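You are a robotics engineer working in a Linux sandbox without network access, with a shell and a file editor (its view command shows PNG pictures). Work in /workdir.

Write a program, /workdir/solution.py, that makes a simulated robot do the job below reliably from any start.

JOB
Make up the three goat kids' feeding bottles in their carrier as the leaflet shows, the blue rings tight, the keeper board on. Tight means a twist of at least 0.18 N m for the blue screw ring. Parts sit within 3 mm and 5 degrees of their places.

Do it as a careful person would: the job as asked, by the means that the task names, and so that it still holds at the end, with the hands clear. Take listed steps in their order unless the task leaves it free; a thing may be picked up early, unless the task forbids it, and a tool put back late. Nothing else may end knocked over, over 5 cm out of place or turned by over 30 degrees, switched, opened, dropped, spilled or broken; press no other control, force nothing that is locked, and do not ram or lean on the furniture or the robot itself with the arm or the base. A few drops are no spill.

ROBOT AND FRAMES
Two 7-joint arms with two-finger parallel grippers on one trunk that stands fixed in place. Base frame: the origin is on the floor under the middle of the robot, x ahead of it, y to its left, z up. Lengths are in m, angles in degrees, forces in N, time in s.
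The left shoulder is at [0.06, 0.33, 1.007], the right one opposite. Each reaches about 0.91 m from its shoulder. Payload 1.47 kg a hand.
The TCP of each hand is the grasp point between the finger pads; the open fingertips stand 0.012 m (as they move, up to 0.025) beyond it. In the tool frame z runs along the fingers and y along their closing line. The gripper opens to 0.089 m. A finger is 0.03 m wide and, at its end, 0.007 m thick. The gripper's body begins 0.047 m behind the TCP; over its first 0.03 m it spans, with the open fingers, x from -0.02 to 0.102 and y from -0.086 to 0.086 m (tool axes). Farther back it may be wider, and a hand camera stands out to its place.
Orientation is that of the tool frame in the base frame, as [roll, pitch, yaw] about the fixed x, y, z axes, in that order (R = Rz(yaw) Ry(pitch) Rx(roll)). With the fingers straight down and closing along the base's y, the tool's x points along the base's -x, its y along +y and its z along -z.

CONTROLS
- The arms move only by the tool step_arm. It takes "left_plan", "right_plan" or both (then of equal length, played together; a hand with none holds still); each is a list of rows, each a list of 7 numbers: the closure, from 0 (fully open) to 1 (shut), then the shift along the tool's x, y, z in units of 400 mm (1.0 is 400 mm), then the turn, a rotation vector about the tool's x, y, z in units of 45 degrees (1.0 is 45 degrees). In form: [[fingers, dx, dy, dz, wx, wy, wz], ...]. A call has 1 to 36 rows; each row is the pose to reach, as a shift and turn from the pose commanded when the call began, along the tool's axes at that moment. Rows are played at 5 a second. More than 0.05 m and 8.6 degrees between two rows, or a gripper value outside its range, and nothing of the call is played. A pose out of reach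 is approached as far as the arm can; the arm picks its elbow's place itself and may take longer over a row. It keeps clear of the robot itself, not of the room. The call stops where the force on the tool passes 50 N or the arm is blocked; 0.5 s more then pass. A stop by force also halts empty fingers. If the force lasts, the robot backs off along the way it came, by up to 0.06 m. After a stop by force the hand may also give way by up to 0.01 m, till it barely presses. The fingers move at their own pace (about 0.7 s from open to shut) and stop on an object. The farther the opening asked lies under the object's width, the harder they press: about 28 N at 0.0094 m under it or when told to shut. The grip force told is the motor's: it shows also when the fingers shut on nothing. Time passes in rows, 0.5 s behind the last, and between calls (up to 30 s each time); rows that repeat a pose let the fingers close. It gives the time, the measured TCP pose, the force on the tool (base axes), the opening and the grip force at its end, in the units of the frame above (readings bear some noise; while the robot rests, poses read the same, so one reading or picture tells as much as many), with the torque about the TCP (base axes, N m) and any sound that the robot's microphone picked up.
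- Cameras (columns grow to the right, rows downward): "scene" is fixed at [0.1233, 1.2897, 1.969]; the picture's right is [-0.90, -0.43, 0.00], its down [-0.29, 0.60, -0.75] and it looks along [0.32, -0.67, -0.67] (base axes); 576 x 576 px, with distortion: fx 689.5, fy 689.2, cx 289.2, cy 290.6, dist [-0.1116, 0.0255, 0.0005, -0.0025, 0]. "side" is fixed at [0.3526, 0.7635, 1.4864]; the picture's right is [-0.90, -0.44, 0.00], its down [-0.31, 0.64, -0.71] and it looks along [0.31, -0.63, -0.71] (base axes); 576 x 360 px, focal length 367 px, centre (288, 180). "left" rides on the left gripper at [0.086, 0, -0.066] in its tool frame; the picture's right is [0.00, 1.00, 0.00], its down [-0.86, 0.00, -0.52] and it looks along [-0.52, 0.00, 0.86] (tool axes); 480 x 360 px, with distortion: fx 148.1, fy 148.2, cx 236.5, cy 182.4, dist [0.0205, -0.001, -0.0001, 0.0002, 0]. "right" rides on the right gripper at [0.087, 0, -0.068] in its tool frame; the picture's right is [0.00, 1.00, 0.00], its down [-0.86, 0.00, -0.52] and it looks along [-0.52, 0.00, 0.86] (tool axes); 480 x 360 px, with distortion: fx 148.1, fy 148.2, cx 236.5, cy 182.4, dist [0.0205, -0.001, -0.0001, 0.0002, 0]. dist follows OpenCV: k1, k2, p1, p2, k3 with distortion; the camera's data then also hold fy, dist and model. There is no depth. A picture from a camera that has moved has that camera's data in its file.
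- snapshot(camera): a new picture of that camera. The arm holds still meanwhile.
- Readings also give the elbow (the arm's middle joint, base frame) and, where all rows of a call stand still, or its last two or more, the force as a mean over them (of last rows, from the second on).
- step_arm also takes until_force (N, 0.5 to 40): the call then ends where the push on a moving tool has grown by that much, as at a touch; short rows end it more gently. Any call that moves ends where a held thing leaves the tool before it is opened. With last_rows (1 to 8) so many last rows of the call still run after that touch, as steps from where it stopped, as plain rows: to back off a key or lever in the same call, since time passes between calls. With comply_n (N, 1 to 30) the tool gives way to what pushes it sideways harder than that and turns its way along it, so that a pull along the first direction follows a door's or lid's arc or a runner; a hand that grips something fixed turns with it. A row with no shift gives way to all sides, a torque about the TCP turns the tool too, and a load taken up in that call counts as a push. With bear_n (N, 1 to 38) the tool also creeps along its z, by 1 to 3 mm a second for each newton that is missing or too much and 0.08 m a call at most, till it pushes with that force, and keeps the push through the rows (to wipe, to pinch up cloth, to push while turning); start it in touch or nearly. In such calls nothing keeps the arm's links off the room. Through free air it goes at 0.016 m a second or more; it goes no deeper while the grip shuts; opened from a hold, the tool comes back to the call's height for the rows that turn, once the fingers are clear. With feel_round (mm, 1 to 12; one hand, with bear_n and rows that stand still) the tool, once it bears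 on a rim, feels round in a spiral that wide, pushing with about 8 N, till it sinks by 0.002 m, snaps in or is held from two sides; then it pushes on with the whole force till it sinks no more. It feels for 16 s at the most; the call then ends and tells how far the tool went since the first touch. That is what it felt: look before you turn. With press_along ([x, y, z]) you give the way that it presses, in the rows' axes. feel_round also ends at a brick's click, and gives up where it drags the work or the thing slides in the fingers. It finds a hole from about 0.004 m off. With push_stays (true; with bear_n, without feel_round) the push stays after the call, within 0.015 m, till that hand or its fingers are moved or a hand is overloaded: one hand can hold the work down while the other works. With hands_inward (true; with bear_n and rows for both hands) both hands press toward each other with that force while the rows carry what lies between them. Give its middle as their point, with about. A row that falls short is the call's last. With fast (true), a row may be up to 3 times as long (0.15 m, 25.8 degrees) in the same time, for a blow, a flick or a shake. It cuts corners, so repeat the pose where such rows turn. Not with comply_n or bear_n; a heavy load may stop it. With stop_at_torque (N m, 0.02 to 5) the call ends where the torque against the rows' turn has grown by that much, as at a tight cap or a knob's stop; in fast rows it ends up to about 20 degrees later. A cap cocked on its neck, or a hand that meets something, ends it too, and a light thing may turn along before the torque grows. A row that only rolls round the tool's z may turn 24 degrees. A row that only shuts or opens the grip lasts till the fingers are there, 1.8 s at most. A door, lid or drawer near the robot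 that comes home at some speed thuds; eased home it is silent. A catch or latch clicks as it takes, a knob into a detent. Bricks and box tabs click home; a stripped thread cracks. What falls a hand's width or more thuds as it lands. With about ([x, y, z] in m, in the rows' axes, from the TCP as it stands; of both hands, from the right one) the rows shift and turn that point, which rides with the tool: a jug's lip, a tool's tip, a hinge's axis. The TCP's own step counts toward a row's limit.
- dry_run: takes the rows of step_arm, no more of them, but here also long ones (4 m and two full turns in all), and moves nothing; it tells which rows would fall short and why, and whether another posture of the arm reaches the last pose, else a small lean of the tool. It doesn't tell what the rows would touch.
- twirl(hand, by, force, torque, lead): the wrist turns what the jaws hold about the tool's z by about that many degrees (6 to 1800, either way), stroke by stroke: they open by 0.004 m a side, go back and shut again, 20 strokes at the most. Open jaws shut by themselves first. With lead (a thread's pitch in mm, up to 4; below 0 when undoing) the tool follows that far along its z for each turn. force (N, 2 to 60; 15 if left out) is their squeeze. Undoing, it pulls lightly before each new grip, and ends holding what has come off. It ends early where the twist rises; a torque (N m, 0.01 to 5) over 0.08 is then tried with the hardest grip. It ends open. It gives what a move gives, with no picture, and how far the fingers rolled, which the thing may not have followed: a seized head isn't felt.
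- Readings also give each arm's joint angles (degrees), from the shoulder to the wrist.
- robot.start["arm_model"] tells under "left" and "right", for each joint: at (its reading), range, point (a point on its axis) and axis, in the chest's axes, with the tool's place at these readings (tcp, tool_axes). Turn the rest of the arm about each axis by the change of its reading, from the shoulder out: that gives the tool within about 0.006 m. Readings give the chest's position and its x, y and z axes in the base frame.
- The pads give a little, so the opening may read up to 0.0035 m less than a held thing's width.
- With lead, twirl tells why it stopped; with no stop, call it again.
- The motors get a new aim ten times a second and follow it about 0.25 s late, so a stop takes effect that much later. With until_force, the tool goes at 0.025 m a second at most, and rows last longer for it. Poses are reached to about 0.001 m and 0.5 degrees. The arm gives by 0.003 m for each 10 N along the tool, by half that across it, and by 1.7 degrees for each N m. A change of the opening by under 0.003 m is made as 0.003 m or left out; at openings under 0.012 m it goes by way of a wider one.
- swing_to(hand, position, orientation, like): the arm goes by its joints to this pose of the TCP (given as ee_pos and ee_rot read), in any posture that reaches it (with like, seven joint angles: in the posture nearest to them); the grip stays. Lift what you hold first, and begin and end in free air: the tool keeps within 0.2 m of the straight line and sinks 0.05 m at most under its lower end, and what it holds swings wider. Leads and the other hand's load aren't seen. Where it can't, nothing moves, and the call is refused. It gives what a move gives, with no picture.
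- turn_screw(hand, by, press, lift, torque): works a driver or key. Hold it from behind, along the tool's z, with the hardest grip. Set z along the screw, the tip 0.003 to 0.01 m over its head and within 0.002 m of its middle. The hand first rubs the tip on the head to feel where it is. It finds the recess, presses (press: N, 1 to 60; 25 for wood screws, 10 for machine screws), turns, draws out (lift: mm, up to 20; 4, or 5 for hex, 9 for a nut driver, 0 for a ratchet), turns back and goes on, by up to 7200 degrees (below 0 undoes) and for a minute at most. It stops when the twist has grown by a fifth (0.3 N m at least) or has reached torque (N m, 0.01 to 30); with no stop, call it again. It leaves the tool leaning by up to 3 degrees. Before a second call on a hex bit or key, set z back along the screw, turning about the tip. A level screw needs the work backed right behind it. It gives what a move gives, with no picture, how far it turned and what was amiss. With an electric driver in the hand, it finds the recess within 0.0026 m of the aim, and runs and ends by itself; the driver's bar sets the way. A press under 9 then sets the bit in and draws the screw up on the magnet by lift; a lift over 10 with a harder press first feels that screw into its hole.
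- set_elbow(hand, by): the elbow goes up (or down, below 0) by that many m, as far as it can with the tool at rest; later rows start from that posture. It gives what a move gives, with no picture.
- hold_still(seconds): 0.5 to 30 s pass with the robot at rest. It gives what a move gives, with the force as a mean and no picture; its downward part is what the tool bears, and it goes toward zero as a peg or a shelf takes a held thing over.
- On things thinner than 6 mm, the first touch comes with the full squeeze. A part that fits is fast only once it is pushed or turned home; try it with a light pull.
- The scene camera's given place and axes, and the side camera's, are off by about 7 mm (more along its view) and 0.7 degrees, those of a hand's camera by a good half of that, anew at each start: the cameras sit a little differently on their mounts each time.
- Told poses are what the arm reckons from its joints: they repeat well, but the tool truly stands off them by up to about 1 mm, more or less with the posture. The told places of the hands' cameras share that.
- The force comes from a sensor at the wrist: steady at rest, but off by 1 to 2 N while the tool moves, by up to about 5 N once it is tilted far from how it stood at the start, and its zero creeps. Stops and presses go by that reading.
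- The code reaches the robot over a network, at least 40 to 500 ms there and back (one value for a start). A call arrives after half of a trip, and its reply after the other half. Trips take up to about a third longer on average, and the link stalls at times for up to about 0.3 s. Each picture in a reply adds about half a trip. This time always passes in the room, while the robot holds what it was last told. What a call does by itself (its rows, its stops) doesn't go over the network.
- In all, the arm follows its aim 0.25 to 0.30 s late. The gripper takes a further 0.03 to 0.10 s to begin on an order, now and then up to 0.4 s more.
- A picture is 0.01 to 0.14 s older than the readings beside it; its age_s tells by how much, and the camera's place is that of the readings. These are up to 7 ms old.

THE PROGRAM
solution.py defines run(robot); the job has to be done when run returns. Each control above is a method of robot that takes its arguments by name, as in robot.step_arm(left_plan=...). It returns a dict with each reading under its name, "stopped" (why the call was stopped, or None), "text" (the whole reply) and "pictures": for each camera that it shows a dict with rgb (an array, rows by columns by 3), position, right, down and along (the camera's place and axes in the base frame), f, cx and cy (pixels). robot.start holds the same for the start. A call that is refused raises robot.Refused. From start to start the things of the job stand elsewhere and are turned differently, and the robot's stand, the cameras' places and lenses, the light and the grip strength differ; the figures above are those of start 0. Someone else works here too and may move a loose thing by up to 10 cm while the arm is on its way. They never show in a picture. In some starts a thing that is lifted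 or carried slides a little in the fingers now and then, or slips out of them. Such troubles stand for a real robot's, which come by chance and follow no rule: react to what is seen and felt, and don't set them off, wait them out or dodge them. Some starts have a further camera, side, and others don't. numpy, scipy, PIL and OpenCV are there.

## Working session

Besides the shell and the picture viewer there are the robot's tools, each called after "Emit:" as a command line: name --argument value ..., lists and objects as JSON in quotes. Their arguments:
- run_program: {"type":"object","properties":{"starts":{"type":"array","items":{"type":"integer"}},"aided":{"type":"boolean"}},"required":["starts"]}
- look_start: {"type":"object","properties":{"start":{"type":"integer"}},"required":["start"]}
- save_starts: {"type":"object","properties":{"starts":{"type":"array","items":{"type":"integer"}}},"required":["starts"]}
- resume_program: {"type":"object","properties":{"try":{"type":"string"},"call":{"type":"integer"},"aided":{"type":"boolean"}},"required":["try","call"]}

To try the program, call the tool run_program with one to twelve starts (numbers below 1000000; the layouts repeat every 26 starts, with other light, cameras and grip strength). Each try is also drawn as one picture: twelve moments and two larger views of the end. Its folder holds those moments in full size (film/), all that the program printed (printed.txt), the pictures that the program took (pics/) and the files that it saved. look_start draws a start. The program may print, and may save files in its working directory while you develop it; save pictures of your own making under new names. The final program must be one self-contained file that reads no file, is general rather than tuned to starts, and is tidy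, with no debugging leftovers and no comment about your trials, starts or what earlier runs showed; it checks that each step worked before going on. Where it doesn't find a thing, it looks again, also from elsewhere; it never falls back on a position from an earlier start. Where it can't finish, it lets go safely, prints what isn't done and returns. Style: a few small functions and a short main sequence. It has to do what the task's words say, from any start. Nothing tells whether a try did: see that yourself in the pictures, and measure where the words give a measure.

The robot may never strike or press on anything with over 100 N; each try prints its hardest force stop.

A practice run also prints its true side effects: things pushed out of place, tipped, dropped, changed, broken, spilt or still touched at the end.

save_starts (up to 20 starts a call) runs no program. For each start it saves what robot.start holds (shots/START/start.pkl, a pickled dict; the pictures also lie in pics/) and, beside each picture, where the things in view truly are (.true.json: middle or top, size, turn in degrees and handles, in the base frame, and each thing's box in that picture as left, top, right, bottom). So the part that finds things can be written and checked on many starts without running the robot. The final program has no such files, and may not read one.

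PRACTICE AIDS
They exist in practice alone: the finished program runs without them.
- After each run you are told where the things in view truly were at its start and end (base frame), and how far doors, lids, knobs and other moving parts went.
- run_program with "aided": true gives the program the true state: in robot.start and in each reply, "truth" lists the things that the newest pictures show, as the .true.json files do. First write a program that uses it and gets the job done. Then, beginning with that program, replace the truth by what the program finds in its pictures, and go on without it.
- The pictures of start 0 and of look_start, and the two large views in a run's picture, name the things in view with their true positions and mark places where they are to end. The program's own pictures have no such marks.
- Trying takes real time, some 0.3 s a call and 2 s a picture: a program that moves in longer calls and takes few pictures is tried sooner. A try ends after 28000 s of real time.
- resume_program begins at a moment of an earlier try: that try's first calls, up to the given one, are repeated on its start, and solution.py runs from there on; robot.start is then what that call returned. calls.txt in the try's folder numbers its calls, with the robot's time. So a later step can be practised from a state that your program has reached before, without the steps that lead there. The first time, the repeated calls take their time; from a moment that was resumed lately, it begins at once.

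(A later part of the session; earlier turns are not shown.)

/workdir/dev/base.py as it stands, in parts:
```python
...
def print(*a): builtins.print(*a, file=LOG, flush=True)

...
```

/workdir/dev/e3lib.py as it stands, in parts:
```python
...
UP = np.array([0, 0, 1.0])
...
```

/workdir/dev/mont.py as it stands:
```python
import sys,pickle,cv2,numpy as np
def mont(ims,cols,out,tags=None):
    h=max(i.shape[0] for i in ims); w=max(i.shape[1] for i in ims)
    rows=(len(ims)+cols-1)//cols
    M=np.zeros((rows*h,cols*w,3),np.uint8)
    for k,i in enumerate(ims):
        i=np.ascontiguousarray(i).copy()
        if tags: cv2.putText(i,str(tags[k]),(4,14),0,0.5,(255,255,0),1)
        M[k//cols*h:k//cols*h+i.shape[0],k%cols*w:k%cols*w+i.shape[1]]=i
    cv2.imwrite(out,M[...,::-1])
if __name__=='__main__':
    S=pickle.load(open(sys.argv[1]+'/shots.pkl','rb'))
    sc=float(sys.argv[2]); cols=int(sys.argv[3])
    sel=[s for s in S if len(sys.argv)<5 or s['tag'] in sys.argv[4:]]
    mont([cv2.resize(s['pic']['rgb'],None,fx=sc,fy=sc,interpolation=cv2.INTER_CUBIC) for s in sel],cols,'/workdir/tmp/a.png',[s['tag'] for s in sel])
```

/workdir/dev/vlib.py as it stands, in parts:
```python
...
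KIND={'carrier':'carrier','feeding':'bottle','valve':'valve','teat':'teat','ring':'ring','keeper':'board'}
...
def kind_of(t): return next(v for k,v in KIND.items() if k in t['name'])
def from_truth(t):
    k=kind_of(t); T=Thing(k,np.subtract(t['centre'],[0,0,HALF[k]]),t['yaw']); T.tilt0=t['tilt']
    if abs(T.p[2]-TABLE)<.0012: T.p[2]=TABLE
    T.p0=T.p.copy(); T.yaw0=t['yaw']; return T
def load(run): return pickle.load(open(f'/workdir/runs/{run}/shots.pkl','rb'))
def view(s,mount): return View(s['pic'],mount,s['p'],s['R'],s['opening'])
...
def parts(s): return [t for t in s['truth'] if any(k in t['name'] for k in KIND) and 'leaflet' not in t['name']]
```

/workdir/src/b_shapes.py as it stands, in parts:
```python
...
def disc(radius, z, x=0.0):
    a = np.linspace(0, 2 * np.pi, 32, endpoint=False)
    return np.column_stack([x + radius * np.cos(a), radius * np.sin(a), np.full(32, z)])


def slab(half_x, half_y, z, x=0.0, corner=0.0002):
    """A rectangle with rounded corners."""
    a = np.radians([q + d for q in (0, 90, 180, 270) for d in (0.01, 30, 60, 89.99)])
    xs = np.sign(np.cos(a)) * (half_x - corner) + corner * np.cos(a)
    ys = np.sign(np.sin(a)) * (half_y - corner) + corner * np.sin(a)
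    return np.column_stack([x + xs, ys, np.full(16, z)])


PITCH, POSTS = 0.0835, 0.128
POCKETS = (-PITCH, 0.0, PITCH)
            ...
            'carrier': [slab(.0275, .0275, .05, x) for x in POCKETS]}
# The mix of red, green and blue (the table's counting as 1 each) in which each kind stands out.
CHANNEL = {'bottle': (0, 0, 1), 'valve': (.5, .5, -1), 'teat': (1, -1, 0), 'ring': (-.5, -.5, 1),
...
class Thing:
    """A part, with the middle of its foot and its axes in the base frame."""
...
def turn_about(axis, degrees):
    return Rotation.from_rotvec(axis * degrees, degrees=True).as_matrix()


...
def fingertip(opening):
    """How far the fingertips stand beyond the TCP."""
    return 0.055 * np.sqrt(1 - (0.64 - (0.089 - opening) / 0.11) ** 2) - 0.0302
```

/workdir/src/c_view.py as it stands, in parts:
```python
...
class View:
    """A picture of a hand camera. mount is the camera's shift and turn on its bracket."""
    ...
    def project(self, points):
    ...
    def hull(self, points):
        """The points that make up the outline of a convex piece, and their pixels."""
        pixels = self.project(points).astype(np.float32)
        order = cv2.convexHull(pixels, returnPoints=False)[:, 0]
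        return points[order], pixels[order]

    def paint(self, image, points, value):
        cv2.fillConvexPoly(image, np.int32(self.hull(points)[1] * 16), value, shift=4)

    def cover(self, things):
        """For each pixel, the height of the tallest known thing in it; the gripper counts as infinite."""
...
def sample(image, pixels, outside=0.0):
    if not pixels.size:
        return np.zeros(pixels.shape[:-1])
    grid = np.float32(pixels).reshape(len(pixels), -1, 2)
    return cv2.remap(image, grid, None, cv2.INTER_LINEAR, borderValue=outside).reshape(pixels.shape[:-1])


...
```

```bash
cd /workdir && python3 - <<'E'
s=open('src/b_shapes.py').read()
a=s.index("PITCH, POSTS"); b=s.index("# The mix of red")
s=s[:a]+'''POCKETS, POSTS = (-0.084, 0.0, 0.084), (-0.128, 0.128)
# Convex pieces of each kind, as stacks of outlines over the middle of its foot.
SOLIDS = {
    'bottle': [[slab(.026, .026, .004, corner=.0083), slab(.026, .026, .0874, corner=.0083), disc(.0217, .097)],
               [disc(.0177, .097), disc(.0177, .118)]],
    'valve': [[disc(.0175, .0083), disc(.0175, .0102)], [disc(.008, .0102), disc(.007, .0225)]],
    'teat': [[disc(.017, 0), disc(.017, .004)], [disc(.011, .004), disc(.011, .018), disc(.0068, .0296)],
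             [disc(.0062, .0296), disc(.0062, .043), disc(.003, .0477)]],
    'ring': [[disc(.0214, 0), disc(.0214, .022)]],
    'board': [[slab(.1423, .0296, .011)]],
    'carrier': [[slab(.1418, .0389, .003), slab(.1418, .0389, .0522)]]
    + [[disc(.0096, .0522, x), disc(.0096, .1164, x)] for x in POSTS]}
# Rims of the openings in their tops.
OPENINGS = {'bottle': [disc(.0147, .118)], 'ring': [disc(.0112, .022)],
            'board': [disc(.024, .011, x) for x in POCKETS],
            'carrier': [slab(.0266, .0268, .0495, x) for x in POCKETS]}
'''+s[b:]
open('src/b_shapes.py','w').write(s)
E
cat > dev/acc.py <<'E'
exec(open('/workdir/dev/vlib.py').read())
M=pickle.load(open('/workdir/tmp/mounts.pkl','rb'))
def uniq(shots):
    T=[]
    for s in shots:
        for t in parts(s):
            u=from_truth(t)
            if not any(w.kind==u.kind and np.linalg.norm(w.p-u.p)<.01 for w in T): T.append(u)
    return T
E_={}
for st in (1,3,10,13,15,19,22,24):
    S=load(f'013_start{st}'); mount=np.zeros(6)
    cal=[s for s in S if s['tag']=='cal' and s['cam']=='left']; T=uniq(cal)
    fit(T,[view(s,mount) for s in cal],mount=True,reaches=(8,6,4,3,2,2,2)); d=mount-M[st,'left']
    print(st,'mount err',(d[:3]*1000).round(1),np.degrees(d[3:]).round(2),'mean pos err',np.mean([t.p-t.p0 for t in T],0).round(4)*1000)
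    for i,s in enumerate(S):
        if s['tag'].endswith('_around') and S[i+4]['tag'].endswith('_look'):
            kind=KIND[s['tag'].split('_')[0]]; T=uniq([s]); c=s['p']+s['R']@s['off']
            t=min((t for t in T if t.kind==kind),key=lambda t:np.linalg.norm(t.p[:2]-c[:2]))
            if np.linalg.norm(t.p[:2]-c[:2])>.01: continue
            oth=[u for u in T if u is not t]; out=f'   {kind:7s}'
            for tag,ss in (('hover',S[i-1]),('around',s)):
                t.p=t.p0+[.001,-.001,0]; fit([t],[view(ss,mount)],oth); e=(t.p-t.p0)*1000; out+=f' {tag} {e[:2].round(1)} y{t.yaw-t.yaw0:5.1f} s{t.support:.2f}/{t.seen}'; E_.setdefault((kind,tag),[]).append(s['R'][:,:2].T@e)
            l=S[i+4]; T=uniq([l]); c=l['p']+l['R']@l['off']; hh=np.array([*l['R'][:2,0],0]); hh/=np.linalg.norm(hh)
            held=min((t for t in T if t.kind==kind),key=lambda t:np.linalg.norm(t.p-c)); tk={'bottle':'carrier','board':'carrier','valve':'bottle','teat':'valve','ring':'teat'}[kind]
            cand=[t for t in T if t.kind==tk]
            if cand and held.tilt0<3:
                g=min(cand,key=lambda t:np.linalg.norm((t.p-c-hh*.045)[:2])); g.p=g.p0+[.001,-.001,0]; fit([g],[view(l,mount)],[u for u in T if u is not g]); e=(g.p-g.p0)*1000
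                out+=f' | {tk} {e[:2].round(1)} y{g.yaw-g.yaw0:5.1f} s{g.support:.2f}/{g.seen}'
                if g.tilt0<2 and g.support>.5: E_.setdefault((tk,'look'+kind),[]).append(l['R'][:,:2].T@e)
            if st in (10,19): print(out)
for k,v in E_.items(): print(k,len(v),np.mean(v,0).round(2),np.std(v,0).round(2))
E
time python3 dev/acc.py
```

```text
1 mount err [ 0.1 -0.5 -0.2] [ 0.03 -0.06  0.05] mean pos err [0.7 0.1 0. ]
3 mount err [0.1 1.  0.2] [ 0.06  0.02 -0.01] mean pos err [-0.8 -0.2 -0. ]
10 mount err [ 0.8 -0.3 -0.5] [-0.   -0.    0.09] mean pos err [-0. -1.  0.]
   bottle  hover [ 1.1 -0.3] y -0.0 s0.96/126 around [ 1.2 -0.2] y -1.5 s0.89/165 | carrier [ 1.  -0.5] y -0.4 s0.95/325
   bottle  hover [ 0.5 -1.2] y  0.4 s0.96/124 around [ 1.  -1.2] y  0.1 s0.86/160 | carrier [ 0.9 -0.4] y -0.6 s0.93/281
   bottle  hover [ 0.7 -0.5] y -0.2 s0.92/124 around [ 0.7 -0.8] y  0.0 s0.84/165 | carrier [0.9 0.1] y -0.6 s0.94/204
   valve   hover [-0.3 -0.5] y -3.5 s1.00/45 around [-0.5 -0.9] y -5.6 s0.89/35 | bottle [-0.2 -0.5] y -0.7 s0.96/102
   teat    hover [-0.  -0.7] y -7.1 s0.94/53 around [-0.4 -0.7] y -5.4 s0.88/81 | valve [-0.2 -0.7] y -8.4 s1.00/44
   ring    hover [-0.2 -0.8] y  2.5 s0.95/96 around [-0.2 -0.6] y -0.2 s0.98/129 | teat [-0.6 -0.9] y -6.7 s0.60/43
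   board   hover [-0.4 -0.6] y -0.0 s0.95/465 around [-0.8  0.3] y  0.0 s0.81/393 | carrier [ 1. -1.] y -0.0 s0.00/0
13 mount err [ 0.3  0.  -0.2] [-0.03 -0.   -0.  ] mean pos err [-0.1 -0.5  0. ]
15 mount err [ 0.1  1.1 -0.1] [-0.02 -0.01 -0.09] mean pos err [-1.1 -0.1  0. ]
19 mount err [ 0.2 -0.9 -0.9] [-0.01  0.09  0.06] mean pos err [ 1.1 -1.8  0. ]
   bottle  hover [ 0.9 -0.1] y -0.6 s0.98/123 around [ 0.9 -0.1] y -1.4 s0.88/161
   bottle  hover [ 0.6 -0.4] y -0.0 s0.99/123 around [ 0.9 -0.5] y -0.6 s0.94/163 | carrier [ 2.2 -0.9] y  0.3 s0.84/270
   bottle  hover [ 0.5 -0.6] y  0.3 s0.98/125 around [ 0.7 -0.9] y  1.4 s0.90/166 | carrier [ 1.7 -0.6] y  0.2 s0.88/195
   valve   hover [ 0.5 -0.6] y -0.3 s1.00/45 around [ 0.6 -0.7] y -5.8 s1.00/35 | bottle [ 1.1 -0.7] y  0.1 s1.00/101
   teat    hover [ 0.8 -0.9] y -2.4 s0.91/54 around [ 0.4 -0.9] y -6.8 s0.90/80 | valve [ 0.7 -1.2] y -2.0 s1.00/43
   ring    hover [ 0.6 -0.6] y -1.1 s0.97/95 around [ 0.7 -0.5] y -1.7 s1.00/127 | teat [ 0.6 -0.9] y 18.0 s0.88/43
   board   hover [ 0.2 -0.9] y -0.6 s0.98/461 around [-0.1 -0.6] y -0.6 s0.78/387 | carrier [ 1. -1.] y  0.0 s0.00/0
22 mount err [ 0.4 -0.1  0.1] [-0.01 -0.01  0.11] mean pos err [-0.3 -0.7  0. ]
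24 mount err [-0.3  0.3 -0.1] [ 0.01 -0.01 -0.  ] mean pos err [-0.2  0.4  0. ]
('bottle', 'hover') 24 [0.04 0.15] [0.69 0.44]
('bottle', 'around') 24 [0.09 0.31] [0.7  0.48]
('carrier', 'lookbottle') 19 [ 0.09 -0.2 ] [0.94 0.73]
('board', 'hover') 8 [0.02 0.07] [0.58 0.48]
('board', 'around') 8 [-0.17  0.22] [0.51 0.44]
('valve', 'hover') 5 [-0.12  0.18] [0.58 0.3 ]
('valve', 'around') 5 [-0.07  0.43] [0.75 0.33]
('bottle', 'lookvalve') 4 [0.1  0.35] [0.72 0.2 ]
('teat', 'hover') 5 [0.22 0.39] [0.54 0.18]
('teat', 'around') 5 [0.02 0.51] [0.59 0.28]
('ring', 'hover') 5 [0.06 0.33] [0.42 0.54]
('ring', 'around') 5 [0.09 0.33] [0.36 0.47]
('teat', 'lookring') 3 [-0.3   0.69] [0.82 0.33]
('valve', 'lookteat') 3 [0.13 0.51] [0.58 0.49]
('carrier', 'lookboard') 1 [-0.54 -1.11] [0. 0.]
real	0m17.531s
user	0m17.387s
sys	0m0.180s
```

```bash
cd /workdir && cat > /tmp/t2.py <<'E'
exec(open('/workdir/dev/vlib.py').read())
M=pickle.load(open('/workdir/tmp/mounts.pkl','rb'))
C={}; tabs=[]
for st in (1,3,10,13,15,19,22,24):
    S=load(f'013_start{st}')
    for s in S:
        if s['tag'] not in ('cal','feeding','valve','teat','ring','keeper') : continue
        v=view(s,M[st,s['cam']]); T=[from_truth(t) for t in parts(s) if t['tilt']<2]; tabs.append((st,s['cam'],v.table_colour))
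        n=np.log((v.rgb+3)/(v.table_colour+3))
        for t in T:
            m=np.zeros((360,480),np.float32)
            for p in SOLIDS[t.kind]: v.paint(m,t.at(np.vstack(p)),1.)
            for p in OPENINGS.get(t.kind,[]): v.paint(m,t.at(p),0.)
            m=(cv2.erode(m,np.ones((5,5)))>.5)&(v.cover([u for u in T if u is not t])==0)
            x=n[m][::3]; C.setdefault(t.kind,[]).append(np.column_stack([x[:,0]-x[:,1],x[:,2]-x[:,1],x[:,1]]))
for k,v in C.items():
    v=np.vstack(v); print(k,[np.percentile(v[:,i],[3,25,50,75,97]).round(2).tolist() for i in range(3)])
for st in (1,3,10,13,15,19,22,24):
  for cam in ('left','right'):
    t=np.array([x[2] for x in tabs if x[:2]==(st,cam)]); print(st,cam,np.median(t,0).round(0),np.log(t[:,0]/t[:,1]).mean().round(2),np.log(t[:,0]/t[:,1]).std().round(2),np.log(t[:,2]/t[:,1]).mean().round(2),np.log(t[:,2]/t[:,1]).std().round(2))
for st in range(26):
    S=pickle.load(open(f'shots/{st}/start.pkl','rb'))
    print(st,[ (lambda t:(int(t[1]),round(float(np.log(t[0]/t[1])),2),round(float(np.log(t[2]/t[1])),2)))(View(S['pictures'][c],None,None,None,None).table_colour) for c in ('left','right','scene')],end='; ')
E
python3 /tmp/t2.py
```

```text
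carrier [[0.18, 0.36, 0.39, 0.42, 0.57], [-0.26, -0.21, -0.17, -0.14, 0.08], [-0.68, -0.25, -0.02, 0.21, 0.41]]
bottle [[0.14, 0.16, 0.18, 0.19, 0.2], [0.06, 0.09, 0.11, 0.13, 0.15], [-0.03, 0.23, 0.35, 0.45, 0.59]]
valve [[0.26, 0.3, 0.32, 0.34, 0.41], [-0.91, -0.68, -0.59, -0.52, -0.39], [-0.04, 0.28, 0.38, 0.45, 0.59]]
teat [[0.77, 0.89, 0.95, 1.0, 1.08], [-0.04, -0.01, 0.02, 0.04, 0.07], [-1.17, -0.92, -0.78, -0.66, -0.42]]
board [[0.4, 0.48, 0.51, 0.55, 0.62], [-0.01, 0.03, 0.05, 0.07, 0.11], [-0.72, -0.38, -0.27, -0.18, -0.03]]
ring [[-0.27, -0.21, -0.18, -0.14, -0.08], [0.45, 0.51, 0.54, 0.56, 0.61], [-0.88, -0.69, -0.15, -0.04, 0.06]]
1 left [109. 128. 108.] -0.15 0.0 -0.17 0.01
1 right [125. 149. 126.] -0.17 0.0 -0.17 0.01
3 left [ 91. 107.  91.] -0.16 0.0 -0.17 0.0
3 right [86. 99. 82.] -0.14 0.0 -0.19 0.0
10 left [73. 87. 77.] -0.17 0.0 -0.12 0.0
10 right [77. 93. 83.] -0.19 0.0 -0.12 0.0
13 left [103. 127. 112.] -0.21 0.01 -0.12 0.0
13 right [112. 134. 115.] -0.18 0.0 -0.15 0.0
15 left [ 87. 105.  90.] -0.19 0.0 -0.15 0.01
15 right [ 97. 113.  94.] -0.15 0.0 -0.18 0.0
19 left [ 86. 103.  89.] -0.18 0.01 -0.15 0.0
19 right [ 96. 114.  98.] -0.17 0.01 -0.14 0.01
22 left [ 98. 115.  99.] -0.17 0.0 -0.15 0.0
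22 right [100. 127. 112.] -0.24 0.0 -0.12 0.0
24 left [103. 120. 101.] -0.16 0.0 -0.17 0.0
24 right [ 96. 113.  96.] -0.16 0.0 -0.16 0.0
0 [(143, -0.18, -0.14), (136, -0.16, -0.17), (122, -0.17, -0.18)]; 1 [(148, -0.15, -0.15), (143, -0.17, -0.15), (127, -0.15, -0.21)]; 2 [(166, -0.15, -0.12), (162, -0.15, -0.13), (122, -0.2, -0.13)]; 3 [(120, -0.17, -0.17), (112, -0.15, -0.19), (98, -0.18, -0.16)]; 4 [(135, -0.15, -0.18), (116, -0.15, -0.19), (101, -0.17, -0.17)]; 5 [(110, -0.32, -0.18), (138, -0.15, -0.14), (102, -0.17, -0.15)]; 6 [(127, -0.21, -0.14), (111, -0.15, -0.2), (103, -0.16, -0.18)]; 7 [(90, -0.15, -0.25), (128, -0.15, -0.19), (102, -0.15, -0.2)]; 8 [(151, -0.15, -0.15), (146, -0.16, -0.13), (128, -0.17, -0.14)]; 9 [(121, -0.19, -0.14), (139, -0.23, -0.12), (110, -0.18, -0.16)]; 10 [(117, -0.17, -0.12), (113, -0.19, -0.12), (93, -0.16, -0.12)]; 11 [(121, -0.21, -0.18), (125, -0.18, -0.18), (96, -0.15, -0.2)]; 12 [(128, -0.17, -0.14), (135, -0.15, -0.16), (110, -0.19, -0.12)]; 13 [(156, -0.2, -0.11), (150, -0.17, -0.14), (119, -0.15, -0.19)]; 14 [(165, -0.15, -0.18), (127, -0.15, -0.18), (133, -0.15, -0.18)]; 15 [(122, -0.2, -0.15), (136, -0.15, -0.17), (96, -0.21, -0.14)]; 16 [(120, -0.21, -0.08), (137, -0.18, -0.1), (126, -0.19, -0.11)]; 17 [(128, -0.23, -0.12), (134, -0.17, -0.15), (101, -0.17, -0.15)]; 18 [(110, -0.32, -0.18), (110, -0.32, -0.18), (114, -0.14, -0.21)]; 19 [(122, -0.18, -0.13), (135, -0.16, -0.12), (86, -0.14, -0.2)]; 20 [(118, -0.22, -0.09), (130, -0.19, -0.12), (86, -0.2, -0.13)]; 21 [(132, -0.15, -0.13), (133, -0.16, -0.14), (118, -0.17, -0.13)]; 22 [(128, -0.17, -0.15), (137, -0.24, -0.11), (101, -0.17, -0.13)]; 23 [(123, -0.18, -0.16), (130, -0.2, -0.13), (106, -0.22, -0.17)]; 24 [(136, -0.17, -0.16), (124, -0.17, -0.15), (111, -0.15,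 -0.18)]; 25 [(110, -0.15, -0.16), (123, -0.15, -0.17), (110, -0.32, -0.18)]; 
```

```bash
cd /workdir && cat > /tmp/t2.py <<'E'
exec(open('/workdir/dev/vlib.py').read())
M=pickle.load(open('/workdir/tmp/mounts.pkl','rb'))
G=np.array([(x,y,TABLE) for x in np.arange(.52,.9,.01) for y in np.arange(-.35,.6,.01)])
for st in (1,3,10,13,15,19,22,24):
    S=load(f'013_start{st}')
    for cam in ('left','right'):
      r=[]
      for s in S:
        if s['cam']!=cam or s['tag'] not in ('cal','feeding','valve','teat','ring','keeper') : continue
        v=view(s,M[st,s['cam']]); T=[from_truth(t) for t in parts(s) if t['tilt']<2]
        px=v.project(G); px=px[sample(v.cover(T),px,9.)==0]
        t=np.median(sample(v.rgb[...,0],px)/sample(v.rgb[...,1],px)),np.median(sample(v.rgb[...,2],px)/sample(v.rgb[...,1],px))
        w=v.rgb[325:355,200:280].mean((0,1)); r.append([*np.log(t),np.log(w[0]/w[1]),np.log(w[2]/w[1]),np.median(sample(v.rgb[...,1],px)),w[1]])
      r=np.array(r); print(st,cam,'table',r[:,:2].mean(0).round(3),r[:,:2].std(0).round(3),'table-white',(r[:,:2]-r[:,2:4]).mean(0).round(3),(r[:,:2]-r[:,2:4]).std(0).round(3),'G',r[:,4].min().round(),r[:,4].max().round(),'W',r[:,5].min().round(),r[:,5].max().round())
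E
python3 /tmp/t2.py
```

```text
1 left table [-0.13  -0.155] [0.004 0.005] table-white [-0.15  -0.157] [0.009 0.012] G 105.0 141.0 W 186.0 230.0
1 right table [-0.159 -0.155] [0.002 0.004] table-white [-0.148 -0.137] [0.012 0.012] G 142.0 155.0 W 198.0 215.0
3 left table [-0.131 -0.159] [0.01  0.005] table-white [-0.146 -0.166] [0.008 0.01 ] G 93.0 118.0 W 153.0 192.0
3 right table [-0.095 -0.174] [0.005 0.002] table-white [-0.155 -0.164] [0.011 0.006] G 108.0 114.0 W 176.0 202.0
10 left table [-0.164 -0.12 ] [0.004 0.003] table-white [-0.161 -0.156] [0.008 0.01 ] G 81.0 103.0 W 146.0 205.0
10 right table [-0.184 -0.118] [0.    0.002] table-white [-0.163 -0.153] [0.005 0.005] G 91.0 105.0 W 172.0 203.0
13 left table [-0.19  -0.114] [0.01  0.007] table-white [-0.164 -0.157] [0.007 0.005] G 111.0 139.0 W 188.0 221.0
13 right table [-0.159 -0.14 ] [0.005 0.003] table-white [-0.172 -0.155] [0.009 0.003] G 127.0 144.0 W 205.0 211.0
15 left table [-0.184 -0.151] [0.005 0.005] table-white [-0.164 -0.154] [0.01  0.009] G 90.0 111.0 W 159.0 197.0
15 right table [-0.14  -0.171] [0.002 0.003] table-white [-0.168 -0.161] [0.007 0.007] G 111.0 118.0 W 187.0 211.0
19 left table [-0.172 -0.143] [0.007 0.004] table-white [-0.165 -0.161] [0.007 0.014] G 95.0 121.0 W 161.0 208.0
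19 right table [-0.158 -0.137] [0.005 0.005] table-white [-0.168 -0.164] [0.008 0.003] G 106.0 122.0 W 176.0 191.0
22 left table [-0.159 -0.145] [0.004 0.004] table-white [-0.159 -0.155] [0.007 0.007] G 104.0 133.0 W 201.0 242.0
22 right table [-0.239 -0.112] [0.003 0.003] table-white [-0.168 -0.158] [0.003 0.007] G 116.0 131.0 W 215.0 223.0
24 left table [-0.147 -0.165] [0.006 0.005] table-white [-0.161 -0.153] [0.01  0.011] G 86.0 130.0 W 172.0 222.0
24 right table [-0.157 -0.153] [0.003 0.004] table-white [-0.167 -0.163] [0.004 0.009] G 108.0 126.0 W 185.0 209.0
```

```bash
cd /workdir && ls shots/0 shots/0/pics && cat > /tmp/t3.py <<'E'
exec(open('/workdir/dev/vlib.py').read())
import json
L={}
for st in range(26):
    T=[]
    for f in glob.glob(f'shots/{st}/pics/*.true.json'):
        j=json.load(open(f)); j=j['things'] if isinstance(j,dict) and 'things' in j else j
        for t in j:
            if not any(u['name']==t['name'] and u['centre']==t['centre'] for u in T): T.append(t)
    L[st]=T
    names=sorted(set(t['name'] for t in T if not any(k in t['name'] for k in KIND)))
    lf=[t for t in T if 'leaflet' in t['name']]
    if not lf: print(st,len(T),names); continue
    lf=lf[0]; R=turn_about(UP,lf['yaw']); out=[]
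    for t in T:
        if 'leaflet' in t['name'] or not any(k in t['name'] for k in KIND): continue
        d=(np.subtract(t['centre'],lf['centre']))@R; out.append((round(float(np.hypot(max(abs(d[0])-.21,0),-d[1]-lf['size'][1]/2)),3),kind_of(t)))
    print(st,len(T),lf['centre'],lf['size'],lf['yaw'],sorted(out)[:3])
pickle.dump(L,open('tmp/layouts.pkl','wb'))
E
python3 /tmp/t3.py
```

```text
shots/0:
pics
start.pkl

shots/0/pics:
000_left.json
000_left.png
000_left.true.json
000_right.json
000_right.png
000_right.true.json
000_scene.json
000_scene.png
000_scene.true.json
000_side.json
000_side.png
000_side.true.json
0 14 []
1 14 []
2 14 []
3 14 []
4 14 []
5 14 []
6 14 []
7 14 []
8 14 []
9 14 []
10 14 []
11 14 []
12 14 []
13 14 []
14 14 []
15 14 []
16 14 []
17 14 []
18 14 []
19 14 []
20 14 []
21 14 []
22 14 []
23 14 []
24 14 []
25 14 []
```

```bash
cd /workdir && cat > /tmp/t4.py <<'E'
exec(open('/workdir/dev/vlib.py').read())
L=pickle.load(open('tmp/layouts.pkl','rb')); ims=[]
xs,ys=np.meshgrid(np.arange(1.25,.45,-.004),np.arange(.7,-.55,-.004),indexing='ij')
for st in range(26):
    S=pickle.load(open(f'shots/{st}/start.pkl','rb')); v=View(S['pictures']['scene'],np.zeros(6),None,None,None)
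    px=v.project(np.stack([xs,ys,xs*0+TABLE],-1)).astype(np.float32)
    im=cv2.remap(v.picture['rgb'],px,None,cv2.INTER_LINEAR)
    for x in (.8,.9,1.): im[int((1.25-x)/.004),::4]=(255,255,0)
    ims.append(im)
mont(ims,5,'tmp/a.png',list(range(26)))
for r in glob.glob('runs/*/shots.pkl'):
    l=[t for s in pickle.load(open(r,'rb')) for t in (s['truth'] or []) if not any(k in t['name'] for k in KIND)]
    if l: print(r,{t['name']:(t['centre'],t['size'],t['yaw']) for t in l})
E
python3 /tmp/t4.py
```

```text
runs/013_start15/shots.pkl {'bottle leaflet': ([1.001, 0.19, 0.873], [0.42, 0.193, 0.265], -108.0)}
runs/013_start22/shots.pkl {'bottle leaflet': ([1.034, 0.059, 0.873], [0.42, 0.193, 0.265], -97.0)}
runs/013_start10/shots.pkl {'bottle leaflet': ([1.063, 0.133, 0.873], [0.42, 0.193, 0.265], -104.0)}
runs/009_start9/shots.pkl {'bottle leaflet': ([1.006, 0.148, 0.873], [0.42, 0.193, 0.265], -83.0), 'milk powder drum': ([1.1, -0.37, 0.833], [0.2, 0.2, 0.186], -90.0)}
runs/013_start24/shots.pkl {'bottle leaflet': ([1.036, 0.24, 0.873], [0.42, 0.193, 0.265], -76.0)}
runs/012_start9/shots.pkl {'bottle leaflet': ([1.006, 0.148, 0.873], [0.42, 0.193, 0.265], -83.0)}
runs/013_start3/shots.pkl {'bottle leaflet': ([0.92, 0.254, 0.873], [0.42, 0.193, 0.265], -83.0), 'milk powder drum': ([1.1, -0.37, 0.833], [0.2, 0.2, 0.186], -90.0)}
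runs/006_start3/shots.pkl {'milk powder drum': ([1.1, -0.37, 0.833], [0.2, 0.2, 0.186], -90.0), 'bottle leaflet': ([0.92, 0.254, 0.873], [0.42, 0.193, 0.265], -83.0)}
runs/007_start3/shots.pkl {'milk powder drum': ([1.1, -0.37, 0.833], [0.2, 0.2, 0.186], -90.0), 'bottle leaflet': ([0.92, 0.254, 0.873], [0.42, 0.193, 0.265], -83.0)}
runs/005_start3/shots.pkl {'milk powder drum': ([1.1, -0.37, 0.833], [0.2, 0.2, 0.186], -90.0), 'bottle leaflet': ([0.92, 0.254, 0.873], [0.42, 0.193, 0.265], -83.0)}
runs/004_start0/shots.pkl {'bottle leaflet': ([0.928, 0.216, 0.873], [0.42, 0.193, 0.265], -94.0), 'milk powder drum': ([1.1, -0.37, 0.833], [0.2, 0.2, 0.186], -90.0)}
runs/010_start9/shots.pkl {'bottle leaflet': ([1.006, 0.148, 0.873], [0.42, 0.193, 0.265], -83.0)}
runs/013_start1/shots.pkl {'bottle leaflet': ([1.03, 0.15, 0.873], [0.42, 0.193, 0.265], -97.0)}
runs/013_start13/shots.pkl {'bottle leaflet': ([0.903, 0.284, 0.873], [0.42, 0.193, 0.265], -91.0), 'milk powder drum': ([1.1, -0.37, 0.833], [0.2, 0.2, 0.186], -90.0)}
runs/011_start9/shots.pkl {'bottle leaflet': ([1.006, 0.148, 0.873], [0.42, 0.193, 0.265], -83.0)}
runs/013_start19/shots.pkl {'bottle leaflet': ([0.977, 0.212, 0.873], [0.42, 0.193, 0.265], -100.0)}
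```

View /workdir/tmp/a.png

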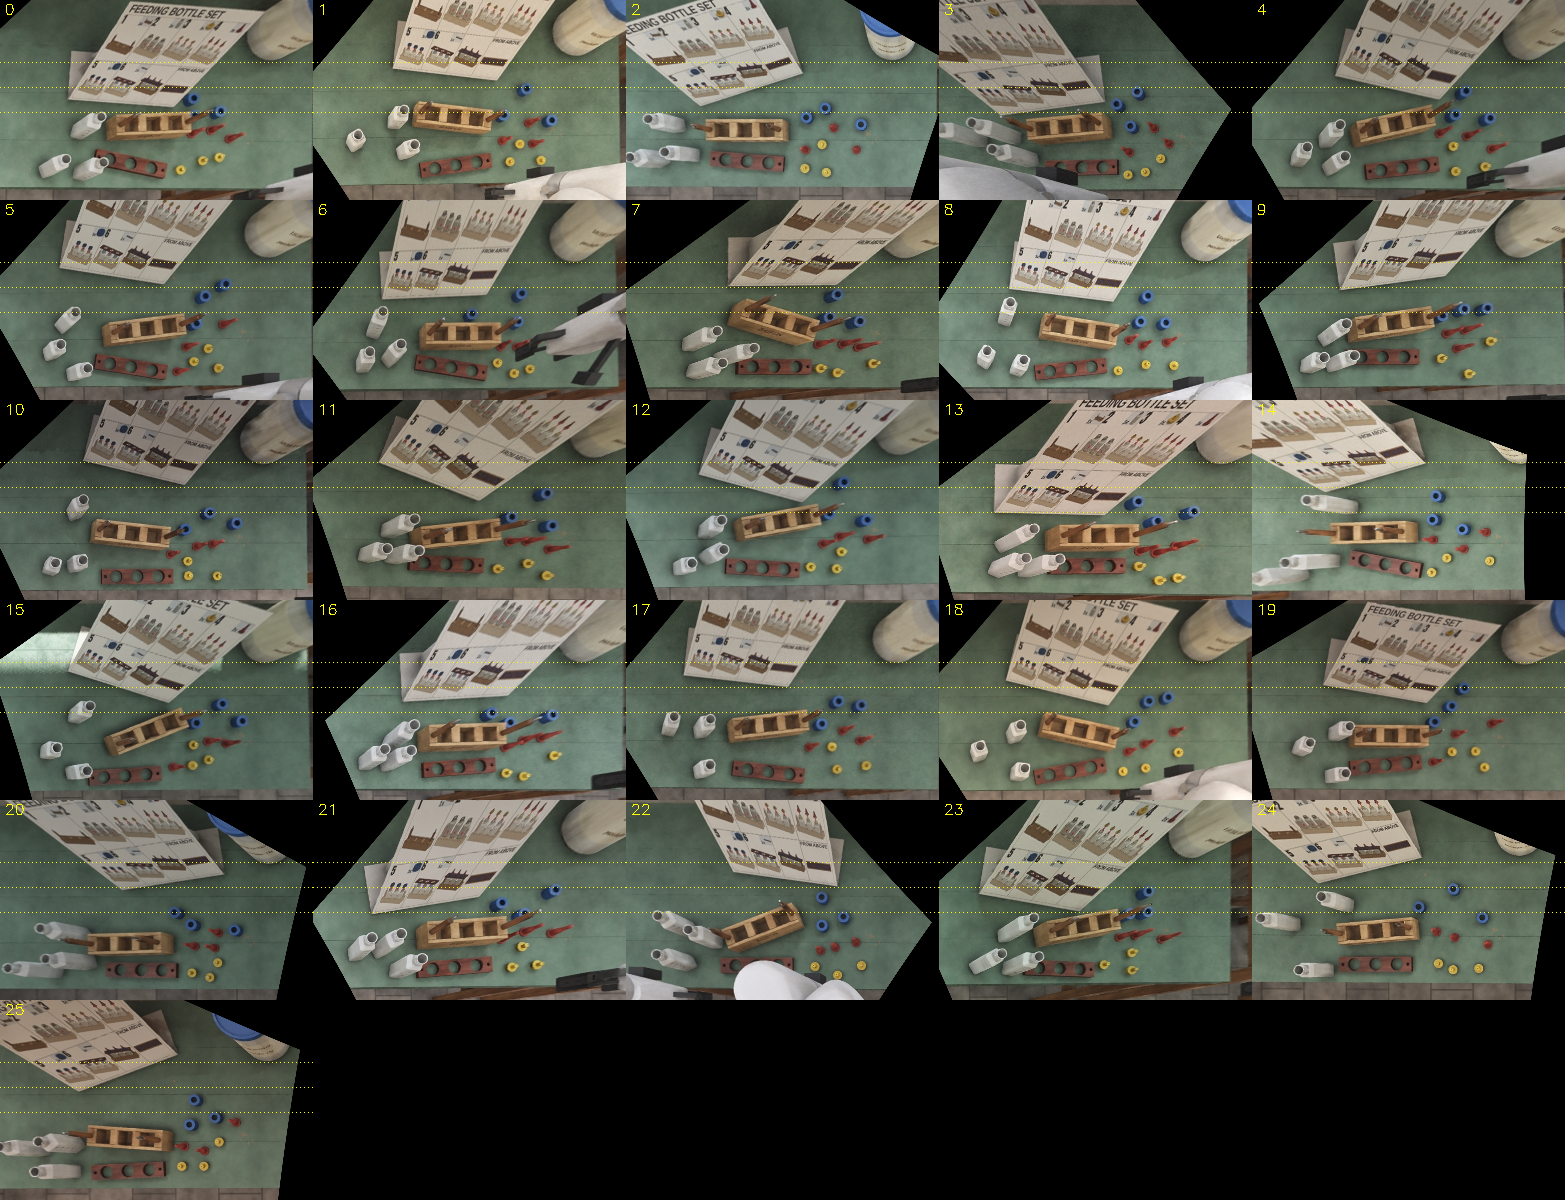

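```bash
cd /workdir && cat > /tmp/t5.py <<'E'
exec(open('/workdir/dev/vlib.py').read())
M=pickle.load(open('/workdir/tmp/mounts.pkl','rb')); ims=[]
def wire(v,P,E,k=2,im=None):
    if im is None: im=cv2.resize(v.picture['rgb'],None,fx=k,fy=k,interpolation=cv2.INTER_CUBIC)
    for a,b in E:
        for p in v.project(P[a]+np.linspace(0,1,40)[:,None]*(P[b]-P[a])): cv2.circle(im,tuple(np.int32((p+.5)*k-.5)),1,(255,0,0),-1)
    return im
for st,c,yaw in ((13,(0.903,0.284),-91),(3,(0.92,0.254),-83)):
    S=load(f'013_start{st}'); t=Thing('x',[*c,TABLE],yaw)
    P=t.at([(x,y,z) for x in (-.21,.21) for y,z in ((-.0965,0),(.0965,0),(.03,.265))]); E=[(0,1),(1,2),(0,2),(3,4),(4,5),(3,5),(0,3),(2,5)]
    ims.append(wire(view(S[4],M[st,'right']),P,E,1))
    ims.append(wire(view(S[6],M[st,'left']),P,E,1))
    s=S[-1]; ims.append(wire(view(s,np.zeros(6)),P,E,1))
mont(ims,3,'tmp/a.png')
ims=[]
for st in (6,7,25,16):
    S=pickle.load(open(f'shots/{st}/start.pkl','rb')); print(st,S['left_opening'],list(S['pictures']))
E
python3 /tmp/t5.py; ls runs/009_start9/film runs/005_start9/film
```

```text
6 0.0889 ['scene', 'right', 'left', 'side']
7 0.0889 ['scene', 'right', 'left', 'side']
25 0.0888 ['scene', 'right', 'left', 'side']
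16 0.0888 ['scene', 'right', 'left', 'side']
runs/005_start9/film:
00_0s.png
01_6s.png
02_6s.png
03_12s.png
04_15s.png
05_15s.png
06_16s.png
07_16s.png
08_22s.png
09_28s.png
10_28s.png
11_28s.png

runs/009_start9/film:
00_0s.png
01_22s.png
02_45s.png
03_62s.png
04_86s.png
05_105s.png
06_134s.png
07_161s.png
08_203s.png
09_241s.png
10_304s.png
11_333s.png
```

View /workdir/tmp/a.png

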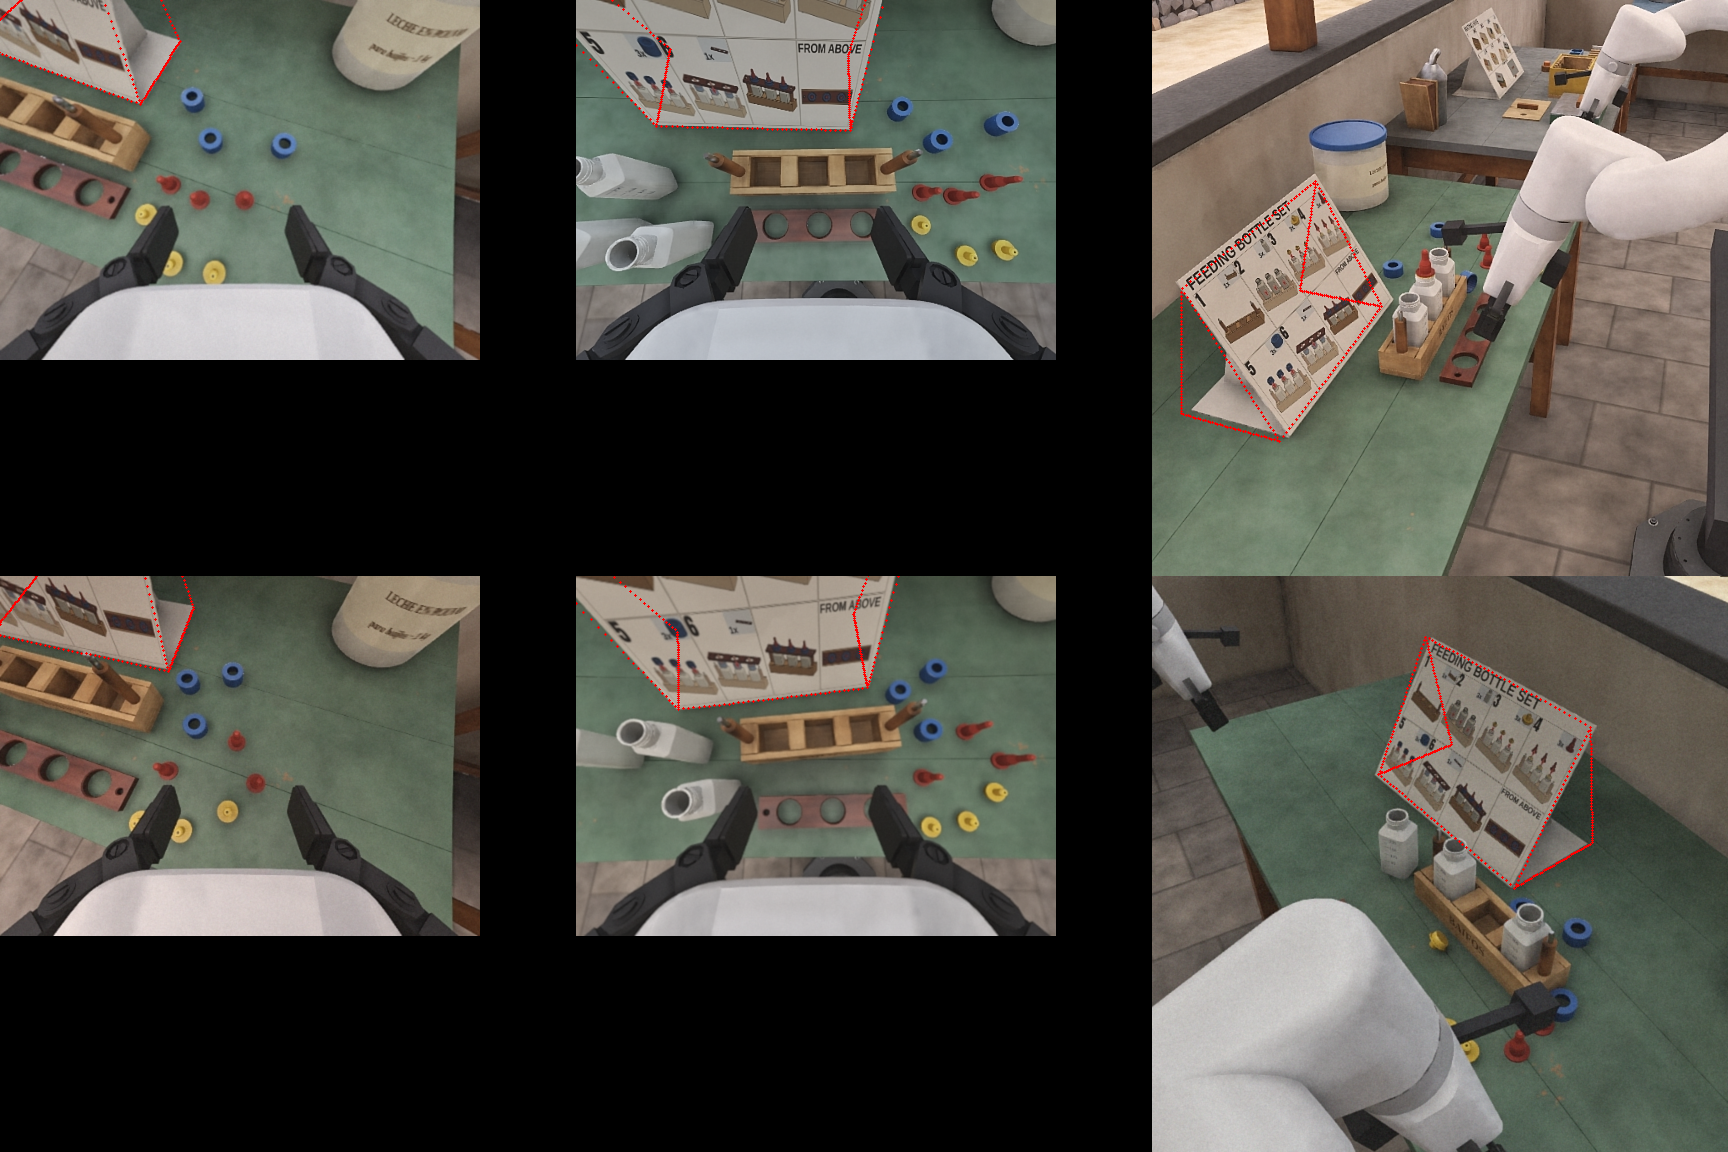

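```bash
cd /workdir && cat > /tmp/t6.py <<'E'
exec(open('/workdir/dev/vlib.py').read())
import itertools
def boxes(w):
    i,t=w/2,fingertip(w)
    return [(-.015,.015,i,i+.007,t-.008,t),(-.015,.015,i,i+.014,t-.04,t-.008),(-.018,.018,0,i+.025,-.047,t-.036),
     (-.03,.035,0,.045+.42*w,-.09,-.047),(.062,.104,0,.022,-.095,-.047),(-.062,.06,0,.05,-.25,-.075)]
ims=[]
for st in range(26):
    S=pickle.load(open(f'shots/{st}/start.pkl','rb'))
    for cam in ('side',):
        if cam not in S['pictures']: continue
        pic=dict(S['pictures'][cam]); pic.setdefault('dist',np.zeros(5)); pic.setdefault('fy',pic['f']); v=View(pic,np.zeros(6),None,None,None)
        for side in ('left','right'):
            p=np.array(S[side+'_ee_pos']); R=Rotation.from_euler('xyz',S[side+'_ee_rot'],degrees=True).as_matrix(); c=v.project(p-R[:,2]*.05); d=(p-v.eye)@pic['along']
            h,w=pic['rgb'].shape[:2]; sz=.13*pic['f']/d
            if not(sz<c[0]<w-sz and sz*.7<c[1]<h-sz*.7): continue
            k=200/sz; A=np.array([[k,0,200-k*c[0]],[0,k,200-k*c[1]]]); im=cv2.warpAffine(pic['rgb'],A,(400,400),flags=cv2.INTER_CUBIC); im=np.uint8(255*(im/255)**.6)
            for b in boxes(S[side+'_opening']):
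                for s in (-1,1):
                    P=p+np.array([(x,s*y,z) for x in b[:2] for y in b[2:4] for z in b[4:]])@R.T
                    cv2.polylines(im,[np.int32(v.hull(P)[1]*k+A[:,2])],True,(255,0,0),1)
            ims.append((d,im,f'{st}{side}'))
ims.sort(key=lambda x:x[0]); print(len(ims))
mont([i[1] for i in ims[:12]],4,'tmp/a.png',[i[2] for i in ims])
E
python3 /tmp/t6.py
```

```text
47
```

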